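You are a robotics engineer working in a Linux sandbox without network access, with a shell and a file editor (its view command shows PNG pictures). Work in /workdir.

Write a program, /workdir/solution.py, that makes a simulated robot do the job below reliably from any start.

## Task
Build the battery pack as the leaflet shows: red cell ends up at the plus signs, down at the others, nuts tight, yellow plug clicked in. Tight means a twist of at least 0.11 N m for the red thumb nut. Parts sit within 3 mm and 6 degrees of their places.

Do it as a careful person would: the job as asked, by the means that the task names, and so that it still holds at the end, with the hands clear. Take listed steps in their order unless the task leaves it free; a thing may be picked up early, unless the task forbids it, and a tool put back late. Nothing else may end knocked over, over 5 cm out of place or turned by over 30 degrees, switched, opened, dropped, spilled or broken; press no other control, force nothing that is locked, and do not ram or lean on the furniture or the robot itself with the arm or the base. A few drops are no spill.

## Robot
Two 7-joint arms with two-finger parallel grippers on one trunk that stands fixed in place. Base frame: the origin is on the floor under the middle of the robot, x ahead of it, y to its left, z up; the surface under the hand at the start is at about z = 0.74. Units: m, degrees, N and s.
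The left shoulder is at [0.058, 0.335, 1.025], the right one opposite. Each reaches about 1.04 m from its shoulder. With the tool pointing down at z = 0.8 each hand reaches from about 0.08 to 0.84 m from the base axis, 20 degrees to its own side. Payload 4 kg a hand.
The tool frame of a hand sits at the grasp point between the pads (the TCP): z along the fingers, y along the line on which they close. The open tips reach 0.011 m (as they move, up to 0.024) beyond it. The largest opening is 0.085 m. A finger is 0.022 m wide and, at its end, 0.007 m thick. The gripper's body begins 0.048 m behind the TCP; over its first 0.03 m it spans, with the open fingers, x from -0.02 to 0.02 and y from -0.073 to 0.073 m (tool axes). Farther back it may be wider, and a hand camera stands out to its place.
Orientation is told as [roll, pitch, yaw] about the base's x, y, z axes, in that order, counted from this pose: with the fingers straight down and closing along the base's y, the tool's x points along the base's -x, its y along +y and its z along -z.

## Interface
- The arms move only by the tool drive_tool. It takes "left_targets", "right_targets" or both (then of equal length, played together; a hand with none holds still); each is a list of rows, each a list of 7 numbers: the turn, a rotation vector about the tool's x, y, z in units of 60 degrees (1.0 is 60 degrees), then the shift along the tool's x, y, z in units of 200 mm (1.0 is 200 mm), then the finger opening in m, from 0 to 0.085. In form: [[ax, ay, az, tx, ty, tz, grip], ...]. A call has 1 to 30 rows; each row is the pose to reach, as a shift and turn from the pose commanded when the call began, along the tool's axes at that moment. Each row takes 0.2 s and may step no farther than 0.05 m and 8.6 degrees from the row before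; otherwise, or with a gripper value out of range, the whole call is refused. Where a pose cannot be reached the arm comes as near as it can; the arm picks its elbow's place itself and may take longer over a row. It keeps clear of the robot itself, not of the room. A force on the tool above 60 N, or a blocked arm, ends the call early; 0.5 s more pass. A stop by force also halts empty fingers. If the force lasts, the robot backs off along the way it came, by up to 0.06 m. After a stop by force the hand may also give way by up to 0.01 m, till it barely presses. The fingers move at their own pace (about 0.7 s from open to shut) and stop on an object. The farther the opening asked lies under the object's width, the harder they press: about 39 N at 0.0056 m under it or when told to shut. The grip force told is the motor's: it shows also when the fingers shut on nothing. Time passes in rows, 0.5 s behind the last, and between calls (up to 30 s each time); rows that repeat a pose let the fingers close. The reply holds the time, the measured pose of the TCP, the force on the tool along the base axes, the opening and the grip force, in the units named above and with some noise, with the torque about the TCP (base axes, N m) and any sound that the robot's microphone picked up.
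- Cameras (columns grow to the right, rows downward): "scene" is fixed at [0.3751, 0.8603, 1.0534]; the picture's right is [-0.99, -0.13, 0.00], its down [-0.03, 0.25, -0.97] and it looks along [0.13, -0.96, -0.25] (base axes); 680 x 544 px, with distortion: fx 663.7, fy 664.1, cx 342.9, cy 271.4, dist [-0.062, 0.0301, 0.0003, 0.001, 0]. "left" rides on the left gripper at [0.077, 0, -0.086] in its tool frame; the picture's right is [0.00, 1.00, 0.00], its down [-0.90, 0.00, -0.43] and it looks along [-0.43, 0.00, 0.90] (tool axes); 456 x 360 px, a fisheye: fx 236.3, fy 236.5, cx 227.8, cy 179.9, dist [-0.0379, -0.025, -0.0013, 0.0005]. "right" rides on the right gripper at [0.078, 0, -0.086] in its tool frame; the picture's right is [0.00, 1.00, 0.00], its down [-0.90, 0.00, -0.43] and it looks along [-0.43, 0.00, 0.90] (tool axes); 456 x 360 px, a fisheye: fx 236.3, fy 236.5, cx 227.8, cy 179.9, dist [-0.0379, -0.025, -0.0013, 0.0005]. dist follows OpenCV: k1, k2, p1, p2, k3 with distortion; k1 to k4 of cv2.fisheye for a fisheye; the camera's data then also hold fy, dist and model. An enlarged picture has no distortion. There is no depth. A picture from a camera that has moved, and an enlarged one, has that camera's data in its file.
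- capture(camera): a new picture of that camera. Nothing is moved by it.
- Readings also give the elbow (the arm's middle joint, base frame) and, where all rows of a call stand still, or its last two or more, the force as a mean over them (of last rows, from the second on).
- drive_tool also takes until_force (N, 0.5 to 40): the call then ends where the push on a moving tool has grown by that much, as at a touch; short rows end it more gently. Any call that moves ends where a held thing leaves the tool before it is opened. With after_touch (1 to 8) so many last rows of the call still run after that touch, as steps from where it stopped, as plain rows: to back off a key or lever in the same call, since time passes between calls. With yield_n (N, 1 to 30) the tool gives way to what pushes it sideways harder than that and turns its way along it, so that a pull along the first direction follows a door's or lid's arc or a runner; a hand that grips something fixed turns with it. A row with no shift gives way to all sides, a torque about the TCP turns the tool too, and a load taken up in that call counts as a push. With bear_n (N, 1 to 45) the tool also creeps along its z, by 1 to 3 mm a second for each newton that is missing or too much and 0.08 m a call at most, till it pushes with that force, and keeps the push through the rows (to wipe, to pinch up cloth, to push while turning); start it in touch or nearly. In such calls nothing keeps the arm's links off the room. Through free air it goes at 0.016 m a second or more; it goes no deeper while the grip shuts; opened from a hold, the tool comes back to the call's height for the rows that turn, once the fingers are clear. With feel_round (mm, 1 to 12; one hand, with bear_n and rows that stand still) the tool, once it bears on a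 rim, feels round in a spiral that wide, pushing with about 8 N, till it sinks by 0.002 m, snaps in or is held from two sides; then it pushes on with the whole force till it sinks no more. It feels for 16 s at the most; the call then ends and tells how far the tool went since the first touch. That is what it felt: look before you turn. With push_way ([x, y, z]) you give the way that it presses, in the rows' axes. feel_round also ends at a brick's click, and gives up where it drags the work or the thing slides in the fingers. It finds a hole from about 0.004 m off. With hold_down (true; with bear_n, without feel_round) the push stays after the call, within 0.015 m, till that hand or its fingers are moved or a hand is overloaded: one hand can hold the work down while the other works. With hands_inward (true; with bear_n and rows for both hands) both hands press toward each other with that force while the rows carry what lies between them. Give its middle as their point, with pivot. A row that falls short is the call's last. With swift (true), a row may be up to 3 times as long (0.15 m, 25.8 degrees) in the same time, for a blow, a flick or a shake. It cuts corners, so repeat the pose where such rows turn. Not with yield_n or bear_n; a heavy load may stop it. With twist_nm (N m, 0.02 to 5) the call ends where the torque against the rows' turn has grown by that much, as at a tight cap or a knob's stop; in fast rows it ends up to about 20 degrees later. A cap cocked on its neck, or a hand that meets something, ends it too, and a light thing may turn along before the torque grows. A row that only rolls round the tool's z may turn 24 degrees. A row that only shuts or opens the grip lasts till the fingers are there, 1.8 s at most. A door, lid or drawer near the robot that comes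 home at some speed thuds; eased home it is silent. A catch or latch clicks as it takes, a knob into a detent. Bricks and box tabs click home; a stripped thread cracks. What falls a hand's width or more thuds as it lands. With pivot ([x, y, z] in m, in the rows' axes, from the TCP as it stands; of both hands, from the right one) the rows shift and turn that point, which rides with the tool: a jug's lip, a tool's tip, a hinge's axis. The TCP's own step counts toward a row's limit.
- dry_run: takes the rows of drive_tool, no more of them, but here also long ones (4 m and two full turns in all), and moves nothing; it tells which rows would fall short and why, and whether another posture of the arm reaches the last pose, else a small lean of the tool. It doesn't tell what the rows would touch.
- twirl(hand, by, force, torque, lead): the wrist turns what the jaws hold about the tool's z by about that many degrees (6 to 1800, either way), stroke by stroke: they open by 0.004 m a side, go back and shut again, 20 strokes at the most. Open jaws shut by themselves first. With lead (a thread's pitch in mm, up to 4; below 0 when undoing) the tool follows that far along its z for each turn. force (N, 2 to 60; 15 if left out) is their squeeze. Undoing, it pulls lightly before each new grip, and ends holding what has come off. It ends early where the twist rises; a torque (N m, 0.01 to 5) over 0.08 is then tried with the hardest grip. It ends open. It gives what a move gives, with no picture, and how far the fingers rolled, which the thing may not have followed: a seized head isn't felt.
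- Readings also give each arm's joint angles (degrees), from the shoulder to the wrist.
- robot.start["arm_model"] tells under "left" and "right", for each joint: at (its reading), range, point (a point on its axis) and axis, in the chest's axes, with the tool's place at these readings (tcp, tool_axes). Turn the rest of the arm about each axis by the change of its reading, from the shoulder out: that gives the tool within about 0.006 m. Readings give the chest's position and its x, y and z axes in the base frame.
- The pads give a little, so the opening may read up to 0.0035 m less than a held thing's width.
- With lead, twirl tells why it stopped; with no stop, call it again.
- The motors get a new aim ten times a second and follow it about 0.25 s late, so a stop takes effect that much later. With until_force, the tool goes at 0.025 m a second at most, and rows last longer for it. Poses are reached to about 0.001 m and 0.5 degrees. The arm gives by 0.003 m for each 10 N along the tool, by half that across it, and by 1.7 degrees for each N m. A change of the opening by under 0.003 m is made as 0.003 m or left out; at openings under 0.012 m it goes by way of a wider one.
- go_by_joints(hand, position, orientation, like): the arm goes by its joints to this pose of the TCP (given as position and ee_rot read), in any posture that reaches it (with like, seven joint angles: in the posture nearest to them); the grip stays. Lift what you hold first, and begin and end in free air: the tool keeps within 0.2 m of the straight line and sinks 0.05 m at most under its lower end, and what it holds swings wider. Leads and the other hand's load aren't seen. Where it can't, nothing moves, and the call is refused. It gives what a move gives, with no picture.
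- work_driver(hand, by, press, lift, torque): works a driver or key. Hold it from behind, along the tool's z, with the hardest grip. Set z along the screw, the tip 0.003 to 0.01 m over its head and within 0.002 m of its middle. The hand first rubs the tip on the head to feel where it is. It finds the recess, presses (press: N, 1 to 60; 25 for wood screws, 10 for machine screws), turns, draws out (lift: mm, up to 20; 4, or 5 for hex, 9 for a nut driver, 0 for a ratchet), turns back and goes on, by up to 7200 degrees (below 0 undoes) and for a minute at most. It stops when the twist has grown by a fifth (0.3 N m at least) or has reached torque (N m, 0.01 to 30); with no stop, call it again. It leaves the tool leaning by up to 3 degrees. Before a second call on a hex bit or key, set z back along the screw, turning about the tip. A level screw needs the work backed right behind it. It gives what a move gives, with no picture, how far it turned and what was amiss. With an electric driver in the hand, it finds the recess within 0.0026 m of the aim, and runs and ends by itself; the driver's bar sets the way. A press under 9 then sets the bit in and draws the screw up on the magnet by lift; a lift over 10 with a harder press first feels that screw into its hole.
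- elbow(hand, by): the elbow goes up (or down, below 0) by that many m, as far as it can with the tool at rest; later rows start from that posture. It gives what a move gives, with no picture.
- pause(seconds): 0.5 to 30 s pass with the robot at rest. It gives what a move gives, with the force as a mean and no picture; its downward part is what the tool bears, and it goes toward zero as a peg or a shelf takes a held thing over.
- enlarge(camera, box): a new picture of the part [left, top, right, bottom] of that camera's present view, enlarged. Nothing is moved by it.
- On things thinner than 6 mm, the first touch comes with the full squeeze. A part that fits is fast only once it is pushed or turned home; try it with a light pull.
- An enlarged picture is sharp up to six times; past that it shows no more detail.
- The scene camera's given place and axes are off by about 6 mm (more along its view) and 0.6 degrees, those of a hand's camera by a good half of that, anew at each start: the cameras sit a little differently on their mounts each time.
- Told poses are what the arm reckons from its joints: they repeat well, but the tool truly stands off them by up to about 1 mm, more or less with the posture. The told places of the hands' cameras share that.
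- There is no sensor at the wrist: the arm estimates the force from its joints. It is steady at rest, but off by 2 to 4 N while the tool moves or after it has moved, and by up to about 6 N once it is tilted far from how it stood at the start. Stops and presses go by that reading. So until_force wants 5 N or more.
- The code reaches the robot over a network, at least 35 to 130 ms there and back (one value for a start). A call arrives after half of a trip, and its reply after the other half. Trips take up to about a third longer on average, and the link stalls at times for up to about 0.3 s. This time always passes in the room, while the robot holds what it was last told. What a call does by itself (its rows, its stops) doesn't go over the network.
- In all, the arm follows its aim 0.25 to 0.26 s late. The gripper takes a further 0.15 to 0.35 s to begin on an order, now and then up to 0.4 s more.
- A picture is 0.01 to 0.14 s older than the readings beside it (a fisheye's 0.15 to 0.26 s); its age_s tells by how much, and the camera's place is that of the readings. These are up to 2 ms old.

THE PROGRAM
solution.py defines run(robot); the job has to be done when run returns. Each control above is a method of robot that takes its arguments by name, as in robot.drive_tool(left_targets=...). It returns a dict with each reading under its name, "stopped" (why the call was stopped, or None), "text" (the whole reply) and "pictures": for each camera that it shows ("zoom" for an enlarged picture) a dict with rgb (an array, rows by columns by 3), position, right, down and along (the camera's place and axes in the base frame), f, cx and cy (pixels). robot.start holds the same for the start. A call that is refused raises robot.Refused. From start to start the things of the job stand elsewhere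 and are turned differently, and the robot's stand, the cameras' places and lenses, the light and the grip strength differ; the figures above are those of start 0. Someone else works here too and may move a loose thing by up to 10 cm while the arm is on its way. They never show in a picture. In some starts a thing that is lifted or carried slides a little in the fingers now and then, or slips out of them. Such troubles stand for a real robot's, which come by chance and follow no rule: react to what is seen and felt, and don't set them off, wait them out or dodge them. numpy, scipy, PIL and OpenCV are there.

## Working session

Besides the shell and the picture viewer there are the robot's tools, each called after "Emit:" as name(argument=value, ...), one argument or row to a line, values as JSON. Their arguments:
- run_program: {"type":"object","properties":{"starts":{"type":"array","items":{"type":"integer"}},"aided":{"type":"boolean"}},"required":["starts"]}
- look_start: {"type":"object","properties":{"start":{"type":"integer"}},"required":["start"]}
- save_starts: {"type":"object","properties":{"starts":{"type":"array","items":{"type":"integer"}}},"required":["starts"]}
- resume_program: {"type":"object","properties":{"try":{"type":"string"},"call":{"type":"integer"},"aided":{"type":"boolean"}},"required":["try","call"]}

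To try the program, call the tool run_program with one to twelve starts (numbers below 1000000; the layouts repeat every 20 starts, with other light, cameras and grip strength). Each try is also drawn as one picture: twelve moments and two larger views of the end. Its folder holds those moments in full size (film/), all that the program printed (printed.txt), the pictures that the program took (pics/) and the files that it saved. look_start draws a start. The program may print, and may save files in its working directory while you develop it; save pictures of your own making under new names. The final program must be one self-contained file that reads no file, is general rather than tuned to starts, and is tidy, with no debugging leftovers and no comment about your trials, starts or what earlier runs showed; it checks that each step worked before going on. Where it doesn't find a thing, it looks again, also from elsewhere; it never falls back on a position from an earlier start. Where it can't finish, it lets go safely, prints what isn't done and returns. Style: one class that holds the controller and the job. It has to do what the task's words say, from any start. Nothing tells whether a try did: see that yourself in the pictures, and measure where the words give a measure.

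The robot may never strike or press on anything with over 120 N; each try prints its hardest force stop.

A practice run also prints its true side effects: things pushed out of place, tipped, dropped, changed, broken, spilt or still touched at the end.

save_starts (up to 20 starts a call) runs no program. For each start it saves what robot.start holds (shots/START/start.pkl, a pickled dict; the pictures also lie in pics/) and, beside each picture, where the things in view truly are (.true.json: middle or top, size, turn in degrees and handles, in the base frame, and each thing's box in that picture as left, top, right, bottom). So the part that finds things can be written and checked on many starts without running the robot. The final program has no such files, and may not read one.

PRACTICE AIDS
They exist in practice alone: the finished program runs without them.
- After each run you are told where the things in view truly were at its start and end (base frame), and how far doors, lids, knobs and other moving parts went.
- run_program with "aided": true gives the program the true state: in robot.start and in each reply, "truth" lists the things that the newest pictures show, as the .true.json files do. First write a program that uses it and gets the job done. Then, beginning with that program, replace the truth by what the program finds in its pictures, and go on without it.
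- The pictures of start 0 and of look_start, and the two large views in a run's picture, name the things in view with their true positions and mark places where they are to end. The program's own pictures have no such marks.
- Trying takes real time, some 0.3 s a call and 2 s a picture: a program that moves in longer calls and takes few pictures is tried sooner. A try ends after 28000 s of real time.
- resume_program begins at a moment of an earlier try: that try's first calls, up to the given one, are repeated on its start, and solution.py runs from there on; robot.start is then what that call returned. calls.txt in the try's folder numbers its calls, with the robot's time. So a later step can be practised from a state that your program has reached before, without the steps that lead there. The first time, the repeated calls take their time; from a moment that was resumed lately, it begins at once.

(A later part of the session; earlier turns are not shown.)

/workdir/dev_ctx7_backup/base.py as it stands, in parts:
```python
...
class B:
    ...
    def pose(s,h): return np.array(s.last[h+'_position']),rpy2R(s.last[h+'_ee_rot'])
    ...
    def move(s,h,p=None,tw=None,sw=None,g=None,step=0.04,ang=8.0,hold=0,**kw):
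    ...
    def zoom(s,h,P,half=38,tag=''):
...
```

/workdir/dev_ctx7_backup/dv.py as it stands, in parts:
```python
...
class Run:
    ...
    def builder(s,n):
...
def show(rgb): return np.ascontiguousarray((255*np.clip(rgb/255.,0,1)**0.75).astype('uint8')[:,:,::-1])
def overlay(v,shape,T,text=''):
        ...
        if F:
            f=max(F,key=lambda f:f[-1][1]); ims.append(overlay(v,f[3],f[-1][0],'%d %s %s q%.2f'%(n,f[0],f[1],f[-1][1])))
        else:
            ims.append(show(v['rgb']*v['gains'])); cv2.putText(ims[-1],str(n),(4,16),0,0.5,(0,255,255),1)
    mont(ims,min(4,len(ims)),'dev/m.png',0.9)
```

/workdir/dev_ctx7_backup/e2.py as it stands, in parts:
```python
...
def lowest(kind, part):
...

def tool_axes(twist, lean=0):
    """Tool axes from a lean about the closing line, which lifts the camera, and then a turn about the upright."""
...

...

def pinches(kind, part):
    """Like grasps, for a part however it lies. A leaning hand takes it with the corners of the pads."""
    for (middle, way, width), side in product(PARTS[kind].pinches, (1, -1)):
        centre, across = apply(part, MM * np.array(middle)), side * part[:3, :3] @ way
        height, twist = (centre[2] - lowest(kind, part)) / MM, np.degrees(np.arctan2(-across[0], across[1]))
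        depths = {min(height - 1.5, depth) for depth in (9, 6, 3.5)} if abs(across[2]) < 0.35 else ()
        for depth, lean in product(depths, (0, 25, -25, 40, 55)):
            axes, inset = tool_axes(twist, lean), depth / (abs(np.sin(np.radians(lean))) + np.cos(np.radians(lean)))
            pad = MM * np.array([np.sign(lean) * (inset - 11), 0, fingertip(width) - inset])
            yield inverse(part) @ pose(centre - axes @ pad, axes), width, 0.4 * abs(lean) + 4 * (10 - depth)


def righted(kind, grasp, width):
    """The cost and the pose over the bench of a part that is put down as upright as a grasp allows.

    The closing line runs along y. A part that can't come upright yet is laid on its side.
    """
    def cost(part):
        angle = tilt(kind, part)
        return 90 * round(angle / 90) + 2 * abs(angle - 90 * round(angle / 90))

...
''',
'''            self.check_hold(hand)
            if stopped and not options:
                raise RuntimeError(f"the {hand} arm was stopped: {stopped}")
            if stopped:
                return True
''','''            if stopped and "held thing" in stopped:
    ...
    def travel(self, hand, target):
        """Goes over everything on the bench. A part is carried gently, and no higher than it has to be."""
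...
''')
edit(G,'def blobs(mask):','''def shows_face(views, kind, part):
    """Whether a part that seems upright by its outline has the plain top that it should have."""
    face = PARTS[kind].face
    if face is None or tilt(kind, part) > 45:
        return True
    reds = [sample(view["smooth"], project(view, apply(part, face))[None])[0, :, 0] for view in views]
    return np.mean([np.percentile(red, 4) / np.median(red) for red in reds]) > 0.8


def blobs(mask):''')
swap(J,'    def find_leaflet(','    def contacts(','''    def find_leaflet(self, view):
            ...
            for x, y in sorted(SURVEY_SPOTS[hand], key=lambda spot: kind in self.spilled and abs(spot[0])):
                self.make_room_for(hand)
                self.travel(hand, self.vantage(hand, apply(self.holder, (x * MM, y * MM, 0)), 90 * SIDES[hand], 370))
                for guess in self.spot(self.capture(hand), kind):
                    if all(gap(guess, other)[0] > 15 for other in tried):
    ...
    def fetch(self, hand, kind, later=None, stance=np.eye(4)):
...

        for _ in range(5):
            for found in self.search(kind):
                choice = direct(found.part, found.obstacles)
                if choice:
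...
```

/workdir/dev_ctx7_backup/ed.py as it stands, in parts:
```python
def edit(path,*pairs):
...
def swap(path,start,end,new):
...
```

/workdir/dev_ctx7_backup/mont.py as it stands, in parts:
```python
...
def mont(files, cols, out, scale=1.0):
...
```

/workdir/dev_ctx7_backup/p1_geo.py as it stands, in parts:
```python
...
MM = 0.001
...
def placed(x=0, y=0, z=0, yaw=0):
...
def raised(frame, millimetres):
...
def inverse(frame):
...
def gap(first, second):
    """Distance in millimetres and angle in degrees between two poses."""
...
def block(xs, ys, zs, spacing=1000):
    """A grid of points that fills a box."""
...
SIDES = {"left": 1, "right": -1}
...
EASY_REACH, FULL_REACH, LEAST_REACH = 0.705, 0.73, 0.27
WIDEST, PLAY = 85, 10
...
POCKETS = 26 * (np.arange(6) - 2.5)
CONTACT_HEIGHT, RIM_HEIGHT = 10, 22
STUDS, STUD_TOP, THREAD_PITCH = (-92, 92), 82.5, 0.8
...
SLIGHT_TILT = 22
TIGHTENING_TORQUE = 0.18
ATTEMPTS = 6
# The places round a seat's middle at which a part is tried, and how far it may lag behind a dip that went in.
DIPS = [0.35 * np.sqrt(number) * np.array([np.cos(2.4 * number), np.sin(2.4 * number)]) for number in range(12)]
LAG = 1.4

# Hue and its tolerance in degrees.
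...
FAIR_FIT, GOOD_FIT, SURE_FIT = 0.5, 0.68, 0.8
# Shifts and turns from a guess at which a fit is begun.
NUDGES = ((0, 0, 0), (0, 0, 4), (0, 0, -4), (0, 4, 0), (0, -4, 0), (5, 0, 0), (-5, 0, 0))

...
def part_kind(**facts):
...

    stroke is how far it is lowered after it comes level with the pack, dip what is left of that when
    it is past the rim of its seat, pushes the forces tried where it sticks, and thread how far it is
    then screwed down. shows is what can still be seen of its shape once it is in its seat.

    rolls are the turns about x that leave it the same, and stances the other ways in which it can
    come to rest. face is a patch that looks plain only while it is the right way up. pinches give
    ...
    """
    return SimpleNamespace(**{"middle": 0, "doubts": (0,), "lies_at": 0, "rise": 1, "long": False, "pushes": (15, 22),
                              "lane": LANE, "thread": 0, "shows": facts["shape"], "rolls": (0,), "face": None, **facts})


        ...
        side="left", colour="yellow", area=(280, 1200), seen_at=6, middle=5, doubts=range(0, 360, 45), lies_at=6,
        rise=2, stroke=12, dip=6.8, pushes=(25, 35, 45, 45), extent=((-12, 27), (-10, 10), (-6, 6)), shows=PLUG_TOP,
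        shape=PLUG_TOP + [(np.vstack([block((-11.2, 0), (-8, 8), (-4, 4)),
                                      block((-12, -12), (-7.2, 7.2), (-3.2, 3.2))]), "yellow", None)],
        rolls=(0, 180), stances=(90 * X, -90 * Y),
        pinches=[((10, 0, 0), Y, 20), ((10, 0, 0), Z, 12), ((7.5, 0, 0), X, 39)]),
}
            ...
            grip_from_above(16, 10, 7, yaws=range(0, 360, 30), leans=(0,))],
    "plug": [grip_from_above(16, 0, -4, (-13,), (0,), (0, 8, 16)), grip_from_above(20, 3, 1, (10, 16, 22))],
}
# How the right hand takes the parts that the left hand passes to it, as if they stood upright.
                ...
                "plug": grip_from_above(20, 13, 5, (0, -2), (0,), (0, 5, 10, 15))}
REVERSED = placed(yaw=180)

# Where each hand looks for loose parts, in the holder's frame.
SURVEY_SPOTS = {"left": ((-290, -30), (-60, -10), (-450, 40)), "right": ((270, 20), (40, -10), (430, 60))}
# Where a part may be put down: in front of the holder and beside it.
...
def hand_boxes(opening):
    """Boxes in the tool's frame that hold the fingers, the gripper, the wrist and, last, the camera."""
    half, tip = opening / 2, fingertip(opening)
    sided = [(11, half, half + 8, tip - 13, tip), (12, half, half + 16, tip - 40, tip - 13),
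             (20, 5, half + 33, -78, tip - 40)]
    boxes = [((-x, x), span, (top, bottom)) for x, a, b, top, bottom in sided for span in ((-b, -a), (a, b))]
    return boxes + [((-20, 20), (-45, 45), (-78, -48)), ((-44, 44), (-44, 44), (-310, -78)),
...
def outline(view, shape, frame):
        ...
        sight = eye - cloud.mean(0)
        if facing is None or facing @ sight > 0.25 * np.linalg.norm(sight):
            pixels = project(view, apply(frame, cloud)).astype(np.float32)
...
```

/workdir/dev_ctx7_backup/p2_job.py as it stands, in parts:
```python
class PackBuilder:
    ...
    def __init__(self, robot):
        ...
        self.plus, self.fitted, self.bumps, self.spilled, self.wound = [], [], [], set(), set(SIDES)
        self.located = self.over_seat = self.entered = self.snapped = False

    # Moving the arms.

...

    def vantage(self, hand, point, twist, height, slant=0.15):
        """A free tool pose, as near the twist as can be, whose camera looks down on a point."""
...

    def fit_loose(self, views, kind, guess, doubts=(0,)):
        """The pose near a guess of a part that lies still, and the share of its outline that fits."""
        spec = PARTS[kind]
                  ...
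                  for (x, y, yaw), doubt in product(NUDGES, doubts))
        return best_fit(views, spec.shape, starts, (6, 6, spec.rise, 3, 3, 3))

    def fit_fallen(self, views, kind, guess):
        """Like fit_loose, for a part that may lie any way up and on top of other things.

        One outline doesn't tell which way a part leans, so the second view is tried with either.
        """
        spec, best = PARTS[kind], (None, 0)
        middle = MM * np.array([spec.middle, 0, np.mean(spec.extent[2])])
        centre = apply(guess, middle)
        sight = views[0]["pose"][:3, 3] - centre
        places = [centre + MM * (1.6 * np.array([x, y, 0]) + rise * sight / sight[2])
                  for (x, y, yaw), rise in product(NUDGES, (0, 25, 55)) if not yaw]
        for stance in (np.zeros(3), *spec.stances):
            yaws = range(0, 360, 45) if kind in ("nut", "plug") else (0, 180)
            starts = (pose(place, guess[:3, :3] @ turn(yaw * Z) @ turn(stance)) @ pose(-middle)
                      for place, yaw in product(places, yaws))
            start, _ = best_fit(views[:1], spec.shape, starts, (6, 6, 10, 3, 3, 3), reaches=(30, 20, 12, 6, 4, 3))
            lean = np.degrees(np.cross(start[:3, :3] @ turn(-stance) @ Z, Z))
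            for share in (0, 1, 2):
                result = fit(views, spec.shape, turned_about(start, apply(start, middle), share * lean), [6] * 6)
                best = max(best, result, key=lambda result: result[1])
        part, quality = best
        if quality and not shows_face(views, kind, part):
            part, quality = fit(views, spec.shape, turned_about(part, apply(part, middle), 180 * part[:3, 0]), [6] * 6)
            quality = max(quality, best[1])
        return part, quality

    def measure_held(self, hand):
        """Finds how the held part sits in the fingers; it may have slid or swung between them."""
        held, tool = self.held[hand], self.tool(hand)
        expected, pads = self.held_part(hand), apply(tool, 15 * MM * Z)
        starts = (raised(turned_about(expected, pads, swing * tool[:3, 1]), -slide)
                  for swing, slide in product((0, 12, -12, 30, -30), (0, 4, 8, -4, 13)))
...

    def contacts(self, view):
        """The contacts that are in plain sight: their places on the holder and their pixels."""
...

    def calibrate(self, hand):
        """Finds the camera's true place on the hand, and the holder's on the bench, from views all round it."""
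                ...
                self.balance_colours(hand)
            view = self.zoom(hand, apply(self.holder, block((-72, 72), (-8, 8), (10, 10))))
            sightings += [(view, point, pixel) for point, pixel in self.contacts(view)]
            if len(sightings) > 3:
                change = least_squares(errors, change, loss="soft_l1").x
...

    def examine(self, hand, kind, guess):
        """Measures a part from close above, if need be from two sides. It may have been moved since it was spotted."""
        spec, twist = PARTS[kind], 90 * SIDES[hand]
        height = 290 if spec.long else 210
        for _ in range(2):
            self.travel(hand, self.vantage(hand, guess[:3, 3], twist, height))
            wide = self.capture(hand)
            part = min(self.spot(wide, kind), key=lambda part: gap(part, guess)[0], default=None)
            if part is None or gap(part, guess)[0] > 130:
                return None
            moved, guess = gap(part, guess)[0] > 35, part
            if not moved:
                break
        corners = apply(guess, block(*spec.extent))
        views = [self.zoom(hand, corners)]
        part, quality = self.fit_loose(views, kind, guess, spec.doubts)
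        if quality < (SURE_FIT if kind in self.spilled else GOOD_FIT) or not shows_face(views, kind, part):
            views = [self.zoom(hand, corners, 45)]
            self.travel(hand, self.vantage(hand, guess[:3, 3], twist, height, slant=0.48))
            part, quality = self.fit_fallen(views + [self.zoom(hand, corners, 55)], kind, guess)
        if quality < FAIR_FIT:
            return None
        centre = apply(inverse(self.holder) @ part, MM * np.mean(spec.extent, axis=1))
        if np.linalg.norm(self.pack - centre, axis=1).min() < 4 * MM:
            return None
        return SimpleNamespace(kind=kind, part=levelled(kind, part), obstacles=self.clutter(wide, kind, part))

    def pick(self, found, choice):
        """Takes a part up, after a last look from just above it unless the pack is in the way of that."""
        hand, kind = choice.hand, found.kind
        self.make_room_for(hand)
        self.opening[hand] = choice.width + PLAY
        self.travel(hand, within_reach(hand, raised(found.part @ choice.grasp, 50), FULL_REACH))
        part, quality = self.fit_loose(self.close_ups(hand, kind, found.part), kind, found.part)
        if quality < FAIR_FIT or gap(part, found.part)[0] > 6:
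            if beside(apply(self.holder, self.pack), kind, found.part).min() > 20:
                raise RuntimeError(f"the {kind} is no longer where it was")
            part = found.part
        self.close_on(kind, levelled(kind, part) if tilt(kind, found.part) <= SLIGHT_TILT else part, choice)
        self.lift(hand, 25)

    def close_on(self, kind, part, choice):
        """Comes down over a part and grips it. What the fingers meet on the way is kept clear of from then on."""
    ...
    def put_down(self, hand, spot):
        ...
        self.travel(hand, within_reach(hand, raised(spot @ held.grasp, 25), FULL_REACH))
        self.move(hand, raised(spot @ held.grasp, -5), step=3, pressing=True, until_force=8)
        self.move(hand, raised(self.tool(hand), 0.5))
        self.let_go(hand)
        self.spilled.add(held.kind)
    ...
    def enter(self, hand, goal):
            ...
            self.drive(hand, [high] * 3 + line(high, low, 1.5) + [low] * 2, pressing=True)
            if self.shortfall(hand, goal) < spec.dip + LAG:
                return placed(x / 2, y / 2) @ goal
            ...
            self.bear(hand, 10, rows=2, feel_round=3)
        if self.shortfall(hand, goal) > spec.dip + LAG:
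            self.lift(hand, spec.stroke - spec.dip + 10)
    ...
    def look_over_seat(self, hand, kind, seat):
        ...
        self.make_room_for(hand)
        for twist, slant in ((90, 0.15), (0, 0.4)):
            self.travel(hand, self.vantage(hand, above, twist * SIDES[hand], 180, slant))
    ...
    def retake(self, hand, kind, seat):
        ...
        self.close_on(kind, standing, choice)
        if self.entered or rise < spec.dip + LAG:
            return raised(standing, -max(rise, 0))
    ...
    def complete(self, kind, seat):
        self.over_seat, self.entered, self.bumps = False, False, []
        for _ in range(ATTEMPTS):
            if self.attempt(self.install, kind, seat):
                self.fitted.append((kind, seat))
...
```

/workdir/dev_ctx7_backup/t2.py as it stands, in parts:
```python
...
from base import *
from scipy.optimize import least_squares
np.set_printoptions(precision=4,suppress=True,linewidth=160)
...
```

```bash
cd /workdir && cat dev/ed.py && cat > dev/e1.py <<'E'
import sys; sys.path.insert(0,'dev')
from ed import *
edit(G,
'''ATTEMPTS = 6
# The places round a seat's middle at which a part is tried, and how far it may lag behind a dip that went in.
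DIPS = [0.35 * np.sqrt(number) * np.array([np.cos(2.4 * number), np.sin(2.4 * number)]) for number in range(12)]
LAG = 1.4
''',
'''# One number for each attempt at a part: how far to one side the cameras look for it from.
VARIATIONS = (0, 1, -1, 2, -2, 0.5, -0.5, 1.5, -1.5, 0)
# The places round a seat's middle at which a part is tried.
DIPS = [0.35 * np.sqrt(number) * np.array([np.cos(2.4 * number), np.sin(2.4 * number)]) for number in range(12)]
''',
'''    stroke is how far it is lowered after it comes level with the pack, dip what is left of that when
    it is past the rim of its seat, pushes the forces tried where it sticks, and thread how far it is
    then screwed down. shows is what can still be seen of its shape once it is in its seat.
''',
'''    stroke is how far it is lowered after it comes level with the pack, dip what is left of that when
    it is past the rim of its seat, and lag how far friction may hold it back there. pushes are the
    forces tried where it sticks, and thread is how far it is then screwed down. shows is what can
    still be seen of its shape once it is in its seat.
''',
'''    return SimpleNamespace(**{"middle": 0, "doubts": (0,), "lies_at": 0, "rise": 1, "long": False, "pushes": (15, 22),
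                              "lane": LANE, "thread": 0, "shows": facts["shape"], "rolls": (0,), "face": None, **facts})
''',
'''    usual = {"middle": 0, "doubts": (0,), "lies_at": 0, "rise": 1, "long": False, "lane": LANE, "lag": 1.4,
             "pushes": (15, 22), "thread": 0, "shows": facts["shape"], "rolls": (0,), "face": None}
    return SimpleNamespace(**{**usual, **facts}, centre=MM * np.mean(facts["extent"], axis=1))
''',
'''        rise=2, stroke=12, dip=6.8, pushes=(25, 35, 45, 45), extent=((-12, 27), (-10, 10), (-6, 6)), shows=PLUG_TOP,
''',
'''        rise=2, stroke=12, dip=6.8, lag=2.5, pushes=(25, 35, 45, 45), extent=((-12, 27), (-10, 10), (-6, 6)),
''',
'''        rolls=(0, 180), stances=(90 * X, -90 * Y),
''','''        shows=PLUG_TOP, rolls=(0, 180), stances=(90 * X, -90 * Y),
''',
'''    "plug": [grip_from_above(16, 0, -4, (-13,), (0,), (0, 8, 16)), grip_from_above(20, 3, 1, (10, 16, 22))],
''',
'''    "plug": [grip_from_above(16, 0, -4, (-13,), (0,), (0, 8, 16)), grip_from_above(20, 0, -4, (10,)),
             grip_from_above(20, 3, 0.5, (10, 16, 22), leans=(0,)), grip_from_above(20, 3, 0, (10,), leans=(8, 16))],
''',
'''             (20, 5, half + 33, -78, tip - 40)]
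''','''             (20, 5, half + 33, -78, tip - 40), (12, 40, 63 + half / 4, -78, -45)]
''',
'''the fingers, the gripper, the wrist and, last, the camera."""''','''the fingers from tip to knuckle, the gripper, the wrist and the camera."""''',
'''def tool_axes(twist, lean=0):''',
'''def at_rest(kind, part, floor):
    """The pose into which a part would settle from a pose, on a level floor at a height."""
    def leaned(lean):
        return turned_about(part, apply(part, PARTS[kind].centre), np.r_[lean, 0])

    lean = minimize(lambda lean: -lowest(kind, leaned(lean)) / MM, (0, 0), method="Nelder-Mead",
                    options={"initial_simplex": [(0, 0), (3, 0), (0, 3)], "xatol": 0.1, "fatol": 0.01}).x
    return raised(leaned(lean), (floor - lowest(kind, leaned(lean))) / MM)


def tool_axes(twist, lean=0):''',
'from scipy.optimize import least_squares','from scipy.optimize import least_squares, minimize',
'facing @ sight > 0.25 *','facing @ sight > 0.4 *',
)
swap(G,'def pinches(kind, part):','def righted(kind, grasp, width):',
'''def pinches(kind, part):
    """Like grasps, for a part however it lies.

    A leaning hand takes it with the corners of the pads, or with their very ends, which leaves more
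    room under the fingers once they lean the other way.
    """
    for (middle, way, width), side in product(PARTS[kind].pinches, (1, -1)):
        centre, across = apply(part, MM * np.array(middle)), side * part[:3, :3] @ way
        height, twist = (centre[2] - lowest(kind, part)) / MM, np.degrees(np.arctan2(-across[0], across[1]))
        depths = {min(height - 1.5, depth) for depth in (9, 6, 3.5)} if abs(across[2]) < 0.35 else ()
        for depth, (lean, by_ends) in product(depths, PINCH_LEANS):
            axes, cos, sin = tool_axes(twist, lean), np.cos(np.radians(lean)), abs(np.sin(np.radians(lean)))
            from_end = 1.5 if by_ends else depth / (sin + cos)
            from_side = min((depth - from_end * cos) / sin, 11) if lean else 11
            pad = MM * np.array([np.sign(lean) * (from_side - 11), 0, fingertip(width) - from_end])
            cost = 0.4 * abs(lean) + 4 * (10 - depth) + 2 * by_ends
            yield inverse(part) @ pose(centre - axes @ pad, axes), width, cost


''')
edit(G,'''REVERSED = placed(yaw=180)
''','''REVERSED = placed(yaw=180)
# The leans at which a fallen part is taken, and whether by the very ends of the pads.
PINCH_LEANS = ((0, False), (25, False), (-25, False), (40, False), (40, True), (55, False), (55, True))
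''')
swap(G,'def shows_face(views, kind, part):','def blobs(mask):',
'''def shows_face(views, kind, part):
    """Whether a part that seems upright by its outline has the plain top that it should have."""
    face = PARTS[kind].face
    if face is None:
        return True
    reds = [sample(view["smooth"], project(view, apply(part, face))[None])[0, :, 0] for view in views]
    return np.mean([np.percentile(red, 4) / np.median(red) for red in reds]) > 0.8


''')
edit(J,
'''        self.located = self.over_seat = self.entered = self.snapped = False
''','''        self.located = self.over_seat = self.entered = self.snapped = False
        self.variation = 0
''',
'''            self.check_hold(hand)
            if limited and (distance > 10 or angle > 5):
                self.wound.add(hand)
                raise RuntimeError(f"the {hand} arm is at its limit")
''',
'''            fell_short = limited and (distance > 10 or angle > 5)
            if fell_short or self.readings[hand + "_joint angles"][5] < 0:
                self.wound.add(hand)
            self.check_hold(hand)
            if fell_short:
                raise RuntimeError(f"the {hand} arm is at its limit")
''',
'''        for _ in range(5):
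            for found in self.search(kind):''','''        for _ in range(5):
            self.unwind()
            for found in self.search(kind):''',
'''        self.move(hand, raised(spot @ held.grasp, -5), step=3, pressing=True, until_force=8)
        self.move(hand, raised(self.tool(hand), 0.5))
''','''        self.move(hand, spot @ held.grasp, step=3, rest=1, pressing=True, until_force=12)
''',
'if self.shortfall(hand, goal) < spec.dip + LAG:','if self.shortfall(hand, goal) < spec.dip + spec.lag:',
'if self.shortfall(hand, goal) > spec.dip + LAG:','if self.shortfall(hand, goal) > spec.dip + spec.lag:',
'rise < spec.dip + LAG:','rise < spec.dip + spec.lag:',
'''        for _ in range(ATTEMPTS):
''','''        for variation in VARIATIONS:
            self.variation = variation
''',
'''                self.make_room_for(hand)
                self.travel(hand, self.vantage(hand, apply(self.holder, (x * MM, y * MM, 0)), 90 * SIDES[hand], 370))
''','''                point = apply(self.holder, MM * np.array([x + 45 * self.variation, y - 30 * abs(self.variation), 0]))
                self.make_room_for(hand)
                self.travel(hand, self.vantage(hand, point, 90 * SIDES[hand], 370))
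''',
'''            view = self.zoom(hand, apply(self.holder, block((-72, 72), (-8, 8), (10, 10))))
            sightings += [(view, point, pixel) for point, pixel in self.contacts(view)]
''','''            leeway = 12 if sightings else 28
            view = self.zoom(hand, apply(self.holder, block((-72, 72), (-8, 8), (10, 10))), leeway)
            sightings += [(view, point, pixel) for point, pixel in self.contacts(view, leeway)]
''',
)
swap(J,'    def contacts(self, view):','    def calibrate(self, hand):',
'''    def contacts(self, view, leeway):
        """The contacts that are in plain sight: their places on the holder and their pixels.

        All show about equally far from where they are expected, and by leeway millimetres at most.
        """
        warmth = view["smooth"][..., 0] - view["smooth"][..., 2]
        count, labels = cv2.connectedComponents((likeness(view["smooth"], "copper") > 0.5).astype(np.uint8))
        patches, matches = [labels == label for label in range(1, count) if np.sum(labels == label) > 100], []
        for x in POCKETS:
            rim = apply(self.holder, ring(x, CONTACT_HEIGHT, CONTACT_RADIUS))
            sight, expected = view["pose"][:3, 3] - rim.mean(0), project(view, rim).astype(np.float32)
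            area = cv2.contourArea(expected)
            for patch in patches if sight[2] > 0.89 * np.linalg.norm(sight) else ():
                rows, columns = np.nonzero(cv2.dilate(patch.astype(np.uint8), np.ones((7, 7))))
                weights = np.clip((warmth[rows, columns] / np.median(warmth[patch]) - 0.15) / 0.7, 0, 1)
                pixel = np.average(np.c_[columns, rows], 0, weights)
                miss = (pixel - expected.mean(0)) * CONTACT_RADIUS / np.sqrt(area / np.pi)
                if 0.8 < weights.sum() / area < 1.15 and np.linalg.norm(miss) < leeway:
                    matches.append((miss, MM * np.array([x, 0, CONTACT_HEIGHT]), pixel))
        return max(([match[1:] for match in matches if np.linalg.norm(match[0] - miss) < 8]
                    for miss in sorted((match[0] for match in matches), key=np.linalg.norm)), key=len, default=[])

''')
edit(G,'CONTACT_HEIGHT, RIM_HEIGHT = 10, 22','CONTACT_HEIGHT, CONTACT_RADIUS, RIM_HEIGHT = 10, 5.1, 22')
E
python3 dev/e1.py && grep -l "fit_fallen" runs/*/log.txt | while read f; do echo $f $(grep "fit_fallen" $f | grep -o "fit_fallen [a-z]* \[[0-9]*, [0-9]*\]" | uniq | cut -c12- | tr '\n' ' '); done
```

```text
def edit(path,*pairs):
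    s=open(path).read()
    for old,new in zip(pairs[::2],pairs[1::2]):
        assert s.count(old)==1,(s.count(old),old)
        s=s.replace(old,new)
    open(path,'w').write(s)
def swap(path,start,end,new):
    s=open(path).read(); assert s.count(start)==1,start
    a=s.index(start); b=s.index(end,a); open(path,'w').write(s[:a]+new+s[b:])
G,J='dev/p1_geo.py','dev/p2_job.py'
runs/014_start309/log.txt nut [471, 473] nut [491, 493] nut [505, 507] nut [530, 532] nut [554, 556]
runs/014_start314/log.txt nut [468, 470]
runs/014_start315/log.txt frame [285, 287]
runs/014_start317/log.txt nut [475, 477]
runs/018_start500/log.txt nut [489, 491]
runs/018_start509/log.txt cell [213, 215]
runs/018_start512/log.txt nut [497, 499]
runs/018_start517/log.txt nut [547, 549] nut [574, 576] nut [598, 600] nut [624, 626] nut [638, 640] nut [652, 654] nut [669, 671]
runs/018_start518/log.txt nut [460, 462] nut [473, 475] nut [497, 499] nut [522, 524] nut [541, 543] nut [563, 565] nut [588, 590] nut [612, 614] nut [636, 638] nut [662, 664]
```

```bash
cd /workdir && cat > dev/e2.py <<'E'
import sys; sys.path.insert(0,'dev')
from ed import *
swap(J,'    def fit_fallen(self, views, kind, guess):','    def measure_held(self, hand):',
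'''    def fit_fallen(self, views, kind, guess):
        """Like fit_loose, for a part that may lie any way up and on top of other things.

        One outline doesn't tell which way a part leans, so the second view is tried with either.
        """
        spec, best = PARTS[kind], (guess, 0)
        centre = apply(guess, spec.centre)
        sight = views[0]["pose"][:3, 3] - centre
        places = [centre + MM * (1.6 * np.array([x, y, 0]) + rise * sight / sight[2])
                  for (x, y, yaw), rise in product(NUDGES, (0, 25, 55)) if not yaw]
        for stance in (np.zeros(3), *spec.stances):
            yaws = range(0, 360, 45) if kind in ("nut", "plug") else (0, 180)
            starts = (pose(place, guess[:3, :3] @ turn(yaw * Z) @ turn(stance)) @ pose(-spec.centre)
                      for place, yaw in product(places, yaws))
            start, _ = best_fit(views[:1], spec.shape, starts, (6, 6, 10, 3, 3, 3), reaches=(30, 20, 12, 6, 4, 3))
            lean = np.degrees(np.cross(start[:3, :3] @ turn(-stance) @ Z, Z))
            for share in (0, 1, 2):
                result = fit(views, spec.shape, turned_about(start, apply(start, spec.centre), share * lean), [6] * 6)
                best = max(best, result, key=lambda result: result[1])
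        part, quality = best
        if spec.face is not None and abs(tilt(kind, part) - 90) > 45:
            flipped = turned_about(part, apply(part, spec.centre), 180 * part[:3, 0])
            flipped, _ = fit(views, spec.shape, flipped, (6, 6, 6, 1, 1, 1))
            upright, inverted = sorted((part, flipped), key=lambda part: tilt(kind, part))
            part = upright if shows_face(views, kind, upright) else inverted
        lying = at_rest(kind, part, self.holder[2, 3])
        if abs(apply(lying, spec.centre) - apply(part, spec.centre))[2] < 3.5 * MM and gap(lying, part)[1] < 25:
            part, _ = fit(views, spec.shape, lying, LEVEL_SLACK)
        return part, quality

''')
swap(J,'    def examine(self, hand, kind, guess):','    def close_on(self, kind, part, choice):',
'''    def examine(self, hand, kind, guess):
        """Measures a part from close above, if need be from two places. It may have been moved since it was spotted.

        One that has fallen is first looked at aslant, because a cell on end hardly shows from above.
        """
        def look(slant):
            twist = 90 * SIDES[hand] + 20 * self.variation
            self.travel(hand, self.vantage(hand, guess[:3, 3], twist, 290 if spec.long else 210, slant))
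            return self.capture(hand)

        spec, fallen, quality = PARTS[kind], kind in self.spilled, 0
        for _ in range(2):
            wide = look(ASLANT if fallen else STEEP)
            part = min(self.spot(wide, kind), key=lambda part: gap(part, guess)[0], default=None)
            if part is None or gap(part, guess)[0] > 130:
                return None
            moved, guess = gap(part, guess)[0] > 25, part
            if not moved:
                break
        corners = apply(guess, block(*spec.extent))
        if not fallen:
            views = [self.zoom(hand, corners)]
            part, quality = self.fit_loose(views, kind, guess, spec.doubts)
        if quality < GOOD_FIT or not shows_face(views, kind, part):
            views = [self.zoom(hand, corners, 35)]
            other = look(STEEP if fallen else ASLANT)
            wide = other if fallen else wide
            part, quality = self.fit_fallen(views + [self.zoom(hand, corners, 45)], kind, guess)
        centre = apply(inverse(self.holder) @ part, spec.centre)
        if quality < FAIR_FIT or np.linalg.norm(self.pack - centre, axis=1).min() < 4 * MM:
            return None
        return SimpleNamespace(kind=kind, part=levelled(kind, part), obstacles=self.clutter(wide, kind, part))

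    def pick(self, found, choice):
        """Takes a part up, after a last look from just above it unless the pack is in the way of that."""
        hand, kind, upright = choice.hand, found.kind, tilt(found.kind, found.part) <= SLIGHT_TILT
        self.make_room_for(hand)
        self.opening[hand] = choice.width + PLAY
        self.travel(hand, within_reach(hand, raised(found.part @ choice.grasp, 50), FULL_REACH))
        part, quality = self.fit_loose(self.close_ups(hand, kind, found.part), kind, found.part, level=not upright)
        if quality < FAIR_FIT or gap(part, found.part)[0] > 6:
            if beside(apply(self.holder, self.pack), kind, found.part).min() > 20:
                raise RuntimeError(f"the {kind} is no longer where it was")
            part = found.part
        self.close_on(kind, levelled(kind, part) if upright else part, choice)
        self.lift(hand, 25)

''')
edit(J,'''    def fit_loose(self, views, kind, guess, doubts=(0,)):
''','''    def fit_loose(self, views, kind, guess, doubts=(0,), level=False):
''','starts, (6, 6, spec.rise, 3, 3, 3))','starts, LEVEL_SLACK if level else (6, 6, spec.rise, 3, 3, 3))',
'height, slant=0.15):','height, slant=STEEP):','((90, 0.15), (0, 0.4))','((90, STEEP), (0, 0.4))')
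edit(G,'''# Shifts and turns from a guess at which a fit is begun.
''','''# The slack of a fit that keeps a part's height and lean.
LEVEL_SLACK = (6, 6, 0.001, 0.001, 0.001, 6)
# How far a camera stands to one side of its aim, for each unit of its height.
STEEP, ASLANT = 0.15, 0.48
# Shifts and turns from a guess at which a fit is begun.
''')
E
python3 dev/e2.py && cat > dev/t_ff.py <<'E'
import sys,re,time; sys.path.insert(0,'dev')
from dv import *
from multiprocessing import Pool
def cases(pat,kind):
    for d in sorted(glob.glob('runs/'+pat)):
        try: L=open(d+'/log.txt').read()
        except OSError: continue
        for a,b in dict.fromkeys(re.findall(r'fit_fallen %s \[(\d+), (\d+)\]'%kind,L)): yield d[5:8]+':'+d[14:],kind,int(a),int(b)
def one(c):
    cv2.setNumThreads(1)
    run,kind,a,bb=c; r=Run(run); b=r.builder(a); b.spilled={kind}; b.fitted=[]
    w=max(n for n in r.views if n<a and r.views[n].get('model')=='fisheye'); va,vb=r.view(a),r.view(bb)
    g=min(b.spot(r.view(w),kind),key=lambda g:np.linalg.norm(project(va,g[:3,3])-228))
    t=time.time(); V=[va,vb][::ORDER]; T,q=b.fit_fallen(V,kind,g)
    up=T if T[2,2]>0 else fit(V,PARTS[kind].shape,turned_about(T,apply(T,PARTS[kind].centre),180*T[:3,0]),(6,6,6,1,1,1))[0]
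    fs=[] if PARTS[kind].face is None else [round(float(np.percentile(x,4)/np.median(x)),2) for x in (sample(v['smooth'],project(v,apply(up,PARTS[kind].face))[None])[0,:,0] for v in V)]
    ims=[]
    for v in (va,vb):
        im=overlay(v,PARTS[kind].shape,T); p=project(v,apply(T,block(*PARTS[kind].extent))); h=int(max(np.ptp(p,axis=0))*0.6)+4
        ims.append(cv2.resize(cv2.getRectSubPix(im,(2*h,2*h),tuple(p.mean(0))),(130,130),interpolation=cv2.INTER_AREA))
    im=np.hstack(ims); cv2.putText(im,'%s %d t%.0f'%(run[4:],a,tilt(kind,T)),(2,11),0,0.4,(0,255,255),1)
    return im,'%s %d q%.2f tilt %.0f low %.1f c %s face %s %.0fs'%(run,a,q,tilt(kind,T),(lowest(kind,T)-b.holder[2,3])/MM,(apply(T,PARTS[kind].centre)/MM).round(1),fs,time.time()-t)
ORDER=int(sys.argv[3])
R=Pool(6).map(one,list(cases(sys.argv[1],sys.argv[2])))
print('\n'.join(x[1] for x in R)); mont([x[0] for x in R],5,'dev/m.png')
E
nproc; OMP_NUM_THREADS=1 OPENBLAS_NUM_THREADS=1 python3 dev/t_ff.py '01[48]*' nut -1
```

```text
2
014:309 471 q0.86 tilt 90 low -0.0 c [840.9 335.8 748.7] face [0.84, 0.87] 7s
014:309 491 q0.51 tilt 180 low 0.0 c [842.2 337.7 747.2] face [0.67, 0.73] 7s
014:309 505 q0.81 tilt 90 low -0.0 c [840.9 335.7 748.7] face [0.75, 0.82] 7s
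014:309 530 q0.85 tilt 90 low -0.0 c [632.5 -26.6 748.7] face [0.76, 0.71] 6s
014:309 554 q0.86 tilt 0 low -0.0 c [647.3  30.3 747.2] face [0.97, 0.95] 1s
014:314 468 q0.88 tilt 0 low -0.0 c [566.7 -71.2 746.5] face [0.97, 0.97] 1s
014:317 475 q0.92 tilt 0 low -0.0 c [510.6 -80.5 747. ] face [0.96, 0.97] 1s
018:500 489 q0.89 tilt 0 low 0.0 c [528.3 -16.4 746.2] face [0.96, 0.95] 1s
018:512 497 q0.82 tilt 0 low -0.0 c [605.4 -41.1 747. ] face [0.96, 0.96] 1s
018:517 547 q0.88 tilt 0 low -0.0 c [713.5 342.6 746.8] face [0.98, 0.96] 1s
018:517 574 q0.73 tilt 180 low -0.0 c [513.  -75.8 746.9] face [0.56, 0.83] 1s
018:517 598 q0.72 tilt 180 low -0.0 c [ 505.9 -135.7  746.9] face [0.55, 0.83] 1s
018:517 624 q0.77 tilt 90 low -0.0 c [508.2 -90.6 748.3] face [0.96, 0.81] 7s
018:517 638 q0.70 tilt 90 low -0.0 c [508.4 -90.4 748.3] face [0.97, 0.82] 6s
018:517 652 q0.71 tilt 90 low -0.0 c [508.3 -90.3 748.3] face [0.96, 0.81] 7s
018:517 669 q0.81 tilt 90 low -0.0 c [508.2 -90.3 748.3] face [0.97, 0.8] 6s
018:518 460 q0.81 tilt 0 low 0.0 c [448.2  -6.6 745.7] face [0.98, 0.98] 1s
018:518 473 q0.86 tilt 0 low 0.0 c [448.2  -6.4 745.7] face [0.97, 0.98] 1s
018:518 497 q0.79 tilt 90 low 0.0 c [445.5 -56.3 747.2] face [0.96, 0.89] 7s
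018:518 522 q0.65 tilt 90 low -0.0 c [441.3 -85.6 747.2] face [0.78, 0.74] 7s
018:518 541 q0.59 tilt 90 low 0.0 c [441.3 -85.8 747.2] face [0.78, 0.78] 7s
018:518 563 q0.75 tilt 90 low 0.0 c [396.5 -63.  747.2] face [0.69, 0.68] 5s
018:518 588 q0.84 tilt 0 low 0.0 c [388.   -6.3 745.7] face [0.96, 0.97] 1s
018:518 612 q0.96 tilt 90 low 0.0 c [384.1 -70.  747.2] face [0.58, 0.6] 3s
018:518 636 q0.82 tilt 90 low 0.0 c [388.6 -12.6 747.2] face [0.95, 0.81] 3s
018:518 662 q0.88 tilt 0 low 0.0 c [383.  -56.5 745.7] face [0.96, 0.98] 0s
```

View /workdir/dev/m.png

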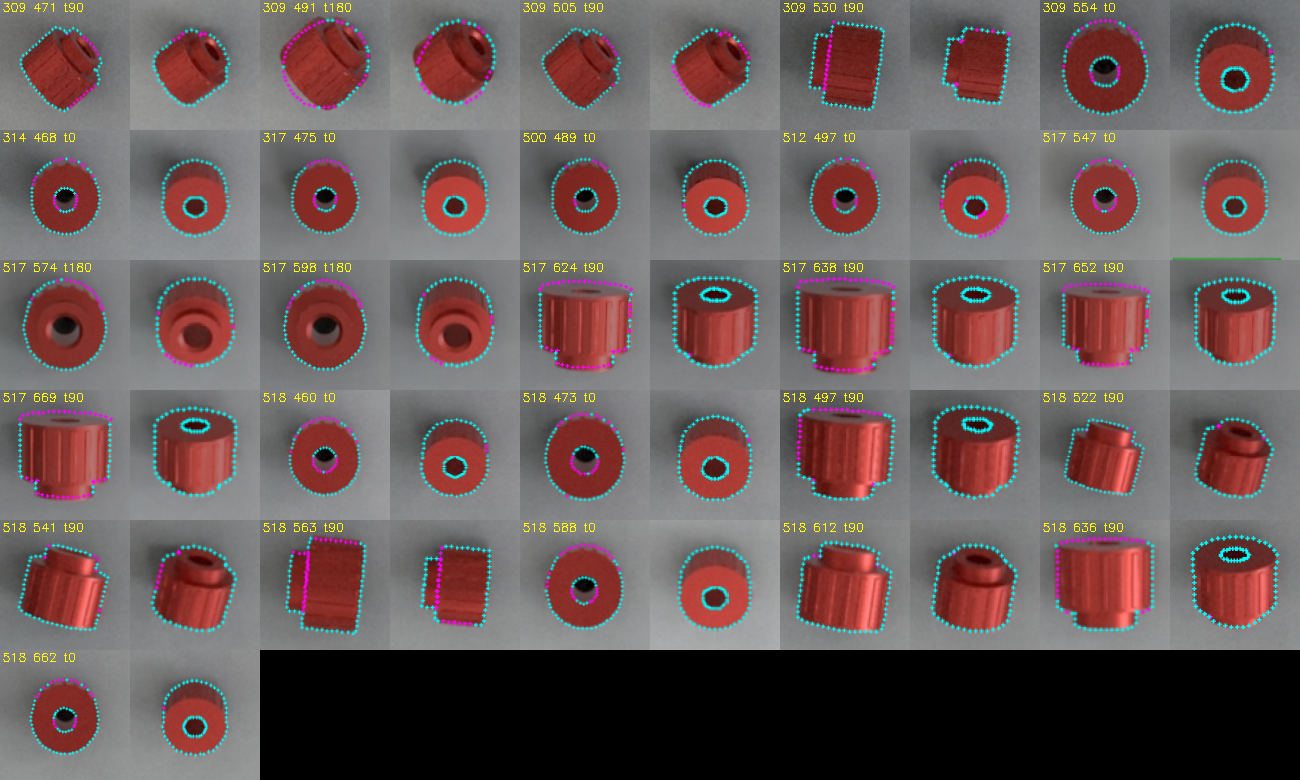

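```bash
cd /workdir && python3 - <<'E'
import sys; sys.path.insert(0,'dev')
from ed import *
edit(J,'for stance in (np.zeros(3), *spec.stances):','for view, stance in product(views, (np.zeros(3), *spec.stances)):',
'best_fit(views[:1], spec.shape,','best_fit([view], spec.shape,',
"One outline doesn't tell which way a part leans, so the second view is tried with either.","Each view gives a start. One outline doesn't tell which way a part leans, so either way is tried.")
E
export OMP_NUM_THREADS=1 OPENBLAS_NUM_THREADS=1; sed -i 's/Pool(6)/Pool(2)/' dev/t_ff.py; python3 dev/t_ff.py '01[48]*' nut -1 | cut -d' ' -f1-5 | cut -c5- | paste - - - - -;  python3 dev/t_ff.py '01[48]*' cell -1; python3 dev/t_ff.py '01[48]*' frame -1
cat > dev/t_q.py <<'E'
import sys,re,time; sys.path.insert(0,'dev')
from dv import *
face={'nut':[],'link':[]}; Q=[]
for d in sorted(glob.glob('runs/01[48]*')):
    r=Run(d[5:8]+':'+d[14:])
    for who,name,ns,shape,start,slack,axes,reaches,(T,q) in r.fits:
        if who=='examine' and name in face and q>0.74:
            v=r.view(ns[0]); x=sample(v['smooth'],project(v,apply(T,PARTS[name].face))[None])[0,:,0]; face[name].append(round(float(np.percentile(x,4)/np.median(x)),2))
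        if name=='cell' and q<0.72 and who in('measure_held','pick','find_at_seat') and q>0.4:
            Q.append((who,round(float(q),2),round(float(fit([r.view(n) for n in ns],shape,T,slack,axes,reaches)[1]),2),d[14:],ns[0]))
for k in face: print(k,len(face[k]),sorted(face[k])[:10])
print(len(Q)); print(sorted(Q,key=lambda x:x[2])[:14]); print(sorted(Q,key=lambda x:x[1])[:8])
E
python3 dev/t_q.py
```

```text
309 471 q0.86 tilt 90	309 491 q0.88 tilt 90	309 505 q0.81 tilt 90	309 530 q0.85 tilt 90	309 554 q0.86 tilt 0
314 468 q0.88 tilt 0	317 475 q0.95 tilt 0	500 489 q0.89 tilt 0	512 497 q0.82 tilt 0	517 547 q0.88 tilt 0
517 574 q0.73 tilt 180	517 598 q0.72 tilt 180	517 624 q0.77 tilt 90	517 638 q0.70 tilt 90	517 652 q0.77 tilt 90
517 669 q0.81 tilt 90	518 460 q0.81 tilt 0	518 473 q0.86 tilt 0	518 497 q0.81 tilt 90	518 522 q0.94 tilt 90
518 541 q0.89 tilt 90	518 563 q0.78 tilt 90	518 588 q0.84 tilt 0	518 612 q0.96 tilt 90	518 636 q0.82 tilt 90
518 662 q0.89 tilt 0				
018:509 213 q0.70 tilt 90 low 0.0 c [649.  144.7 762.3] face [] 5s
014:315 285 q0.49 tilt 34 low -13.3 c [ 465.4 -393.1  746.3] face [] 3s
nut 36 [0.91, 0.92, 0.93, 0.93, 0.94, 0.94, 0.94, 0.95, 0.95, 0.95]
link 63 [0.94, 0.97, 0.97, 0.98, 0.98, 0.98, 0.98, 0.98, 0.98, 0.98]
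61
[('measure_held', 0.53, 0.52, '511', 69), ('measure_held', 0.52, 0.52, '511', 108), ('measure_held', 0.54, 0.53, '511', 147), ('measure_held', 0.55, 0.54, '311', 142), ('measure_held', 0.55, 0.55, '311', 66), ('measure_held', 0.56, 0.55, '311', 104), ('measure_held', 0.55, 0.55, '518', 108), ('pick', 0.57, 0.56, '306', 88), ('measure_held', 0.57, 0.57, '300', 106), ('measure_held', 0.5, 0.57, '517', 86), ('measure_held', 0.57, 0.57, '518', 69), ('measure_held', 0.58, 0.58, '300', 146), ('measure_held', 0.6, 0.6, '300', 67), ('measure_held', 0.61, 0.6, '317', 104)]
[('measure_held', 0.49, 0.62, '517', 84), ('measure_held', 0.5, 0.57, '517', 86), ('measure_held', 0.52, 0.52, '511', 108), ('measure_held', 0.53, 0.52, '511', 69), ('measure_held', 0.54, 0.53, '511', 147), ('measure_held', 0.55, 0.55, '311', 66), ('measure_held', 0.55, 0.54, '311', 142), ('measure_held', 0.55, 0.55, '518', 108)]
```

```bash
cd /workdir && cat > dev/t_v.py <<'E'
import sys; sys.path.insert(0,'dev')
from dv import *
ims=[]
for a in sys.argv[2:]:
    run,n=a.rsplit(':',1); n=int(n); r=Run(run); F=[f for f in r.fits if n in f[2]]; v=r.view(n)
    if F: f=max(F,key=lambda f:f[-1][1]); ims.append(overlay(v,f[3],f[-1][0],'%s %s q%.2f'%(a,f[0],f[-1][1])))
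    else: ims.append(show(v['rgb']*v['gains'])); cv2.putText(ims[-1],a,(4,16),0,0.5,(0,255,255),1)
mont(ims,min(4,len(ims)),'dev/m.png',float(sys.argv[1]))
E
python3 dev/t_v.py 0.8 018:511:69 014:311:66 018:518:108 014:306:88 014:315:284 014:315:285 014:315:287 && grep -n "frame\|PRINT" runs/014_start315/log.txt | cut -c1-170 | head -24
```

```text
301:=== STEP frame [0.00 0.00 44.00 | 0.0 0.0 0.0] after call 273 t 466 cpu 10
306:   spot frame 279 ['[564.78 -496.26 739.96 | -0.0 0.0 -20.9]']
308:   spot frame 281 ['[497.34 -405.67 739.95 | -0.0 0.0 79.1]']
310:   spot frame 283 ['[494.50 -402.52 739.95 | -0.0 0.0 79.1]']
311:   fit examine frame [284] x7 q 0.49 [497.84 -403.57 741.41 | -35.6 -34.5 74.6] d [-0.39 -3.47 1.46 | -45.7 -3.7 0.1]
313:   fit fit_fallen frame [285] x30 q 0.40 [480.56 -411.29 719.48 | -51.5 -38.3 74.8] d [-11.25 12.02 -20.47 | -59.1 3.0 3.5]
314:   fit fit_fallen frame [285, 287] x1 q 0.00 [480.56 -411.29 719.48 | -51.5 -38.3 74.8] d [0.00 0.00 0.00 | 0.0 0.0 0.0]
315:   fit fit_fallen frame [285] x30 q 0.38 [466.61 -396.68 754.36 | 42.1 38.3 67.0] d [0.44 28.38 -0.84 | 23.3 0.9 -6.2]
316:   fit fit_fallen frame [285, 287] x1 q 0.00 [466.61 -396.68 754.36 | 42.1 38.3 67.0] d [0.00 0.00 0.00 | 0.0 0.0 0.0]
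318:   spot frame 289 ['[372.41 -89.84 739.93 | -0.0 -0.0 -68.9]']
320:   spot frame 291 ['[369.41 -89.68 739.93 | -0.0 -0.0 -68.9]']
321:   fit examine frame [292] x1 q 0.95 [365.21 -90.70 739.54 | -1.2 1.1 -67.4] d [-0.56 -4.29 -0.40 | -1.5 0.2 1.5]
322:PICK frame [365.21 -90.70 739.54 | 0.0 0.0 -67.4] right cost 0.0 [0.00 0.00 26.96 | 0.0 0.0 0.0]
324:   fit pick frame [294, 295] x1 q 0.93 [365.52 -90.75 739.78 | -0.1 0.0 -67.3] d [0.17 0.27 0.25 | -0.1 -0.0 0.1]
332:   fit measure_held frame [302, 303] x1 q 0.88 [394.14 -39.27 836.70 | 0.2 0.1 -93.2] d [-0.11 0.59 0.16 | -0.1 0.1 -0.3]
342:   fit find_at_seat frame [310, 311] x1 q 0.93 [497.84 -44.41 783.48 | -0.1 0.1 -92.6] d [0.19 -0.07 -0.45 | -0.1 0.0 0.3]
585:PRINT The pack is built.
```

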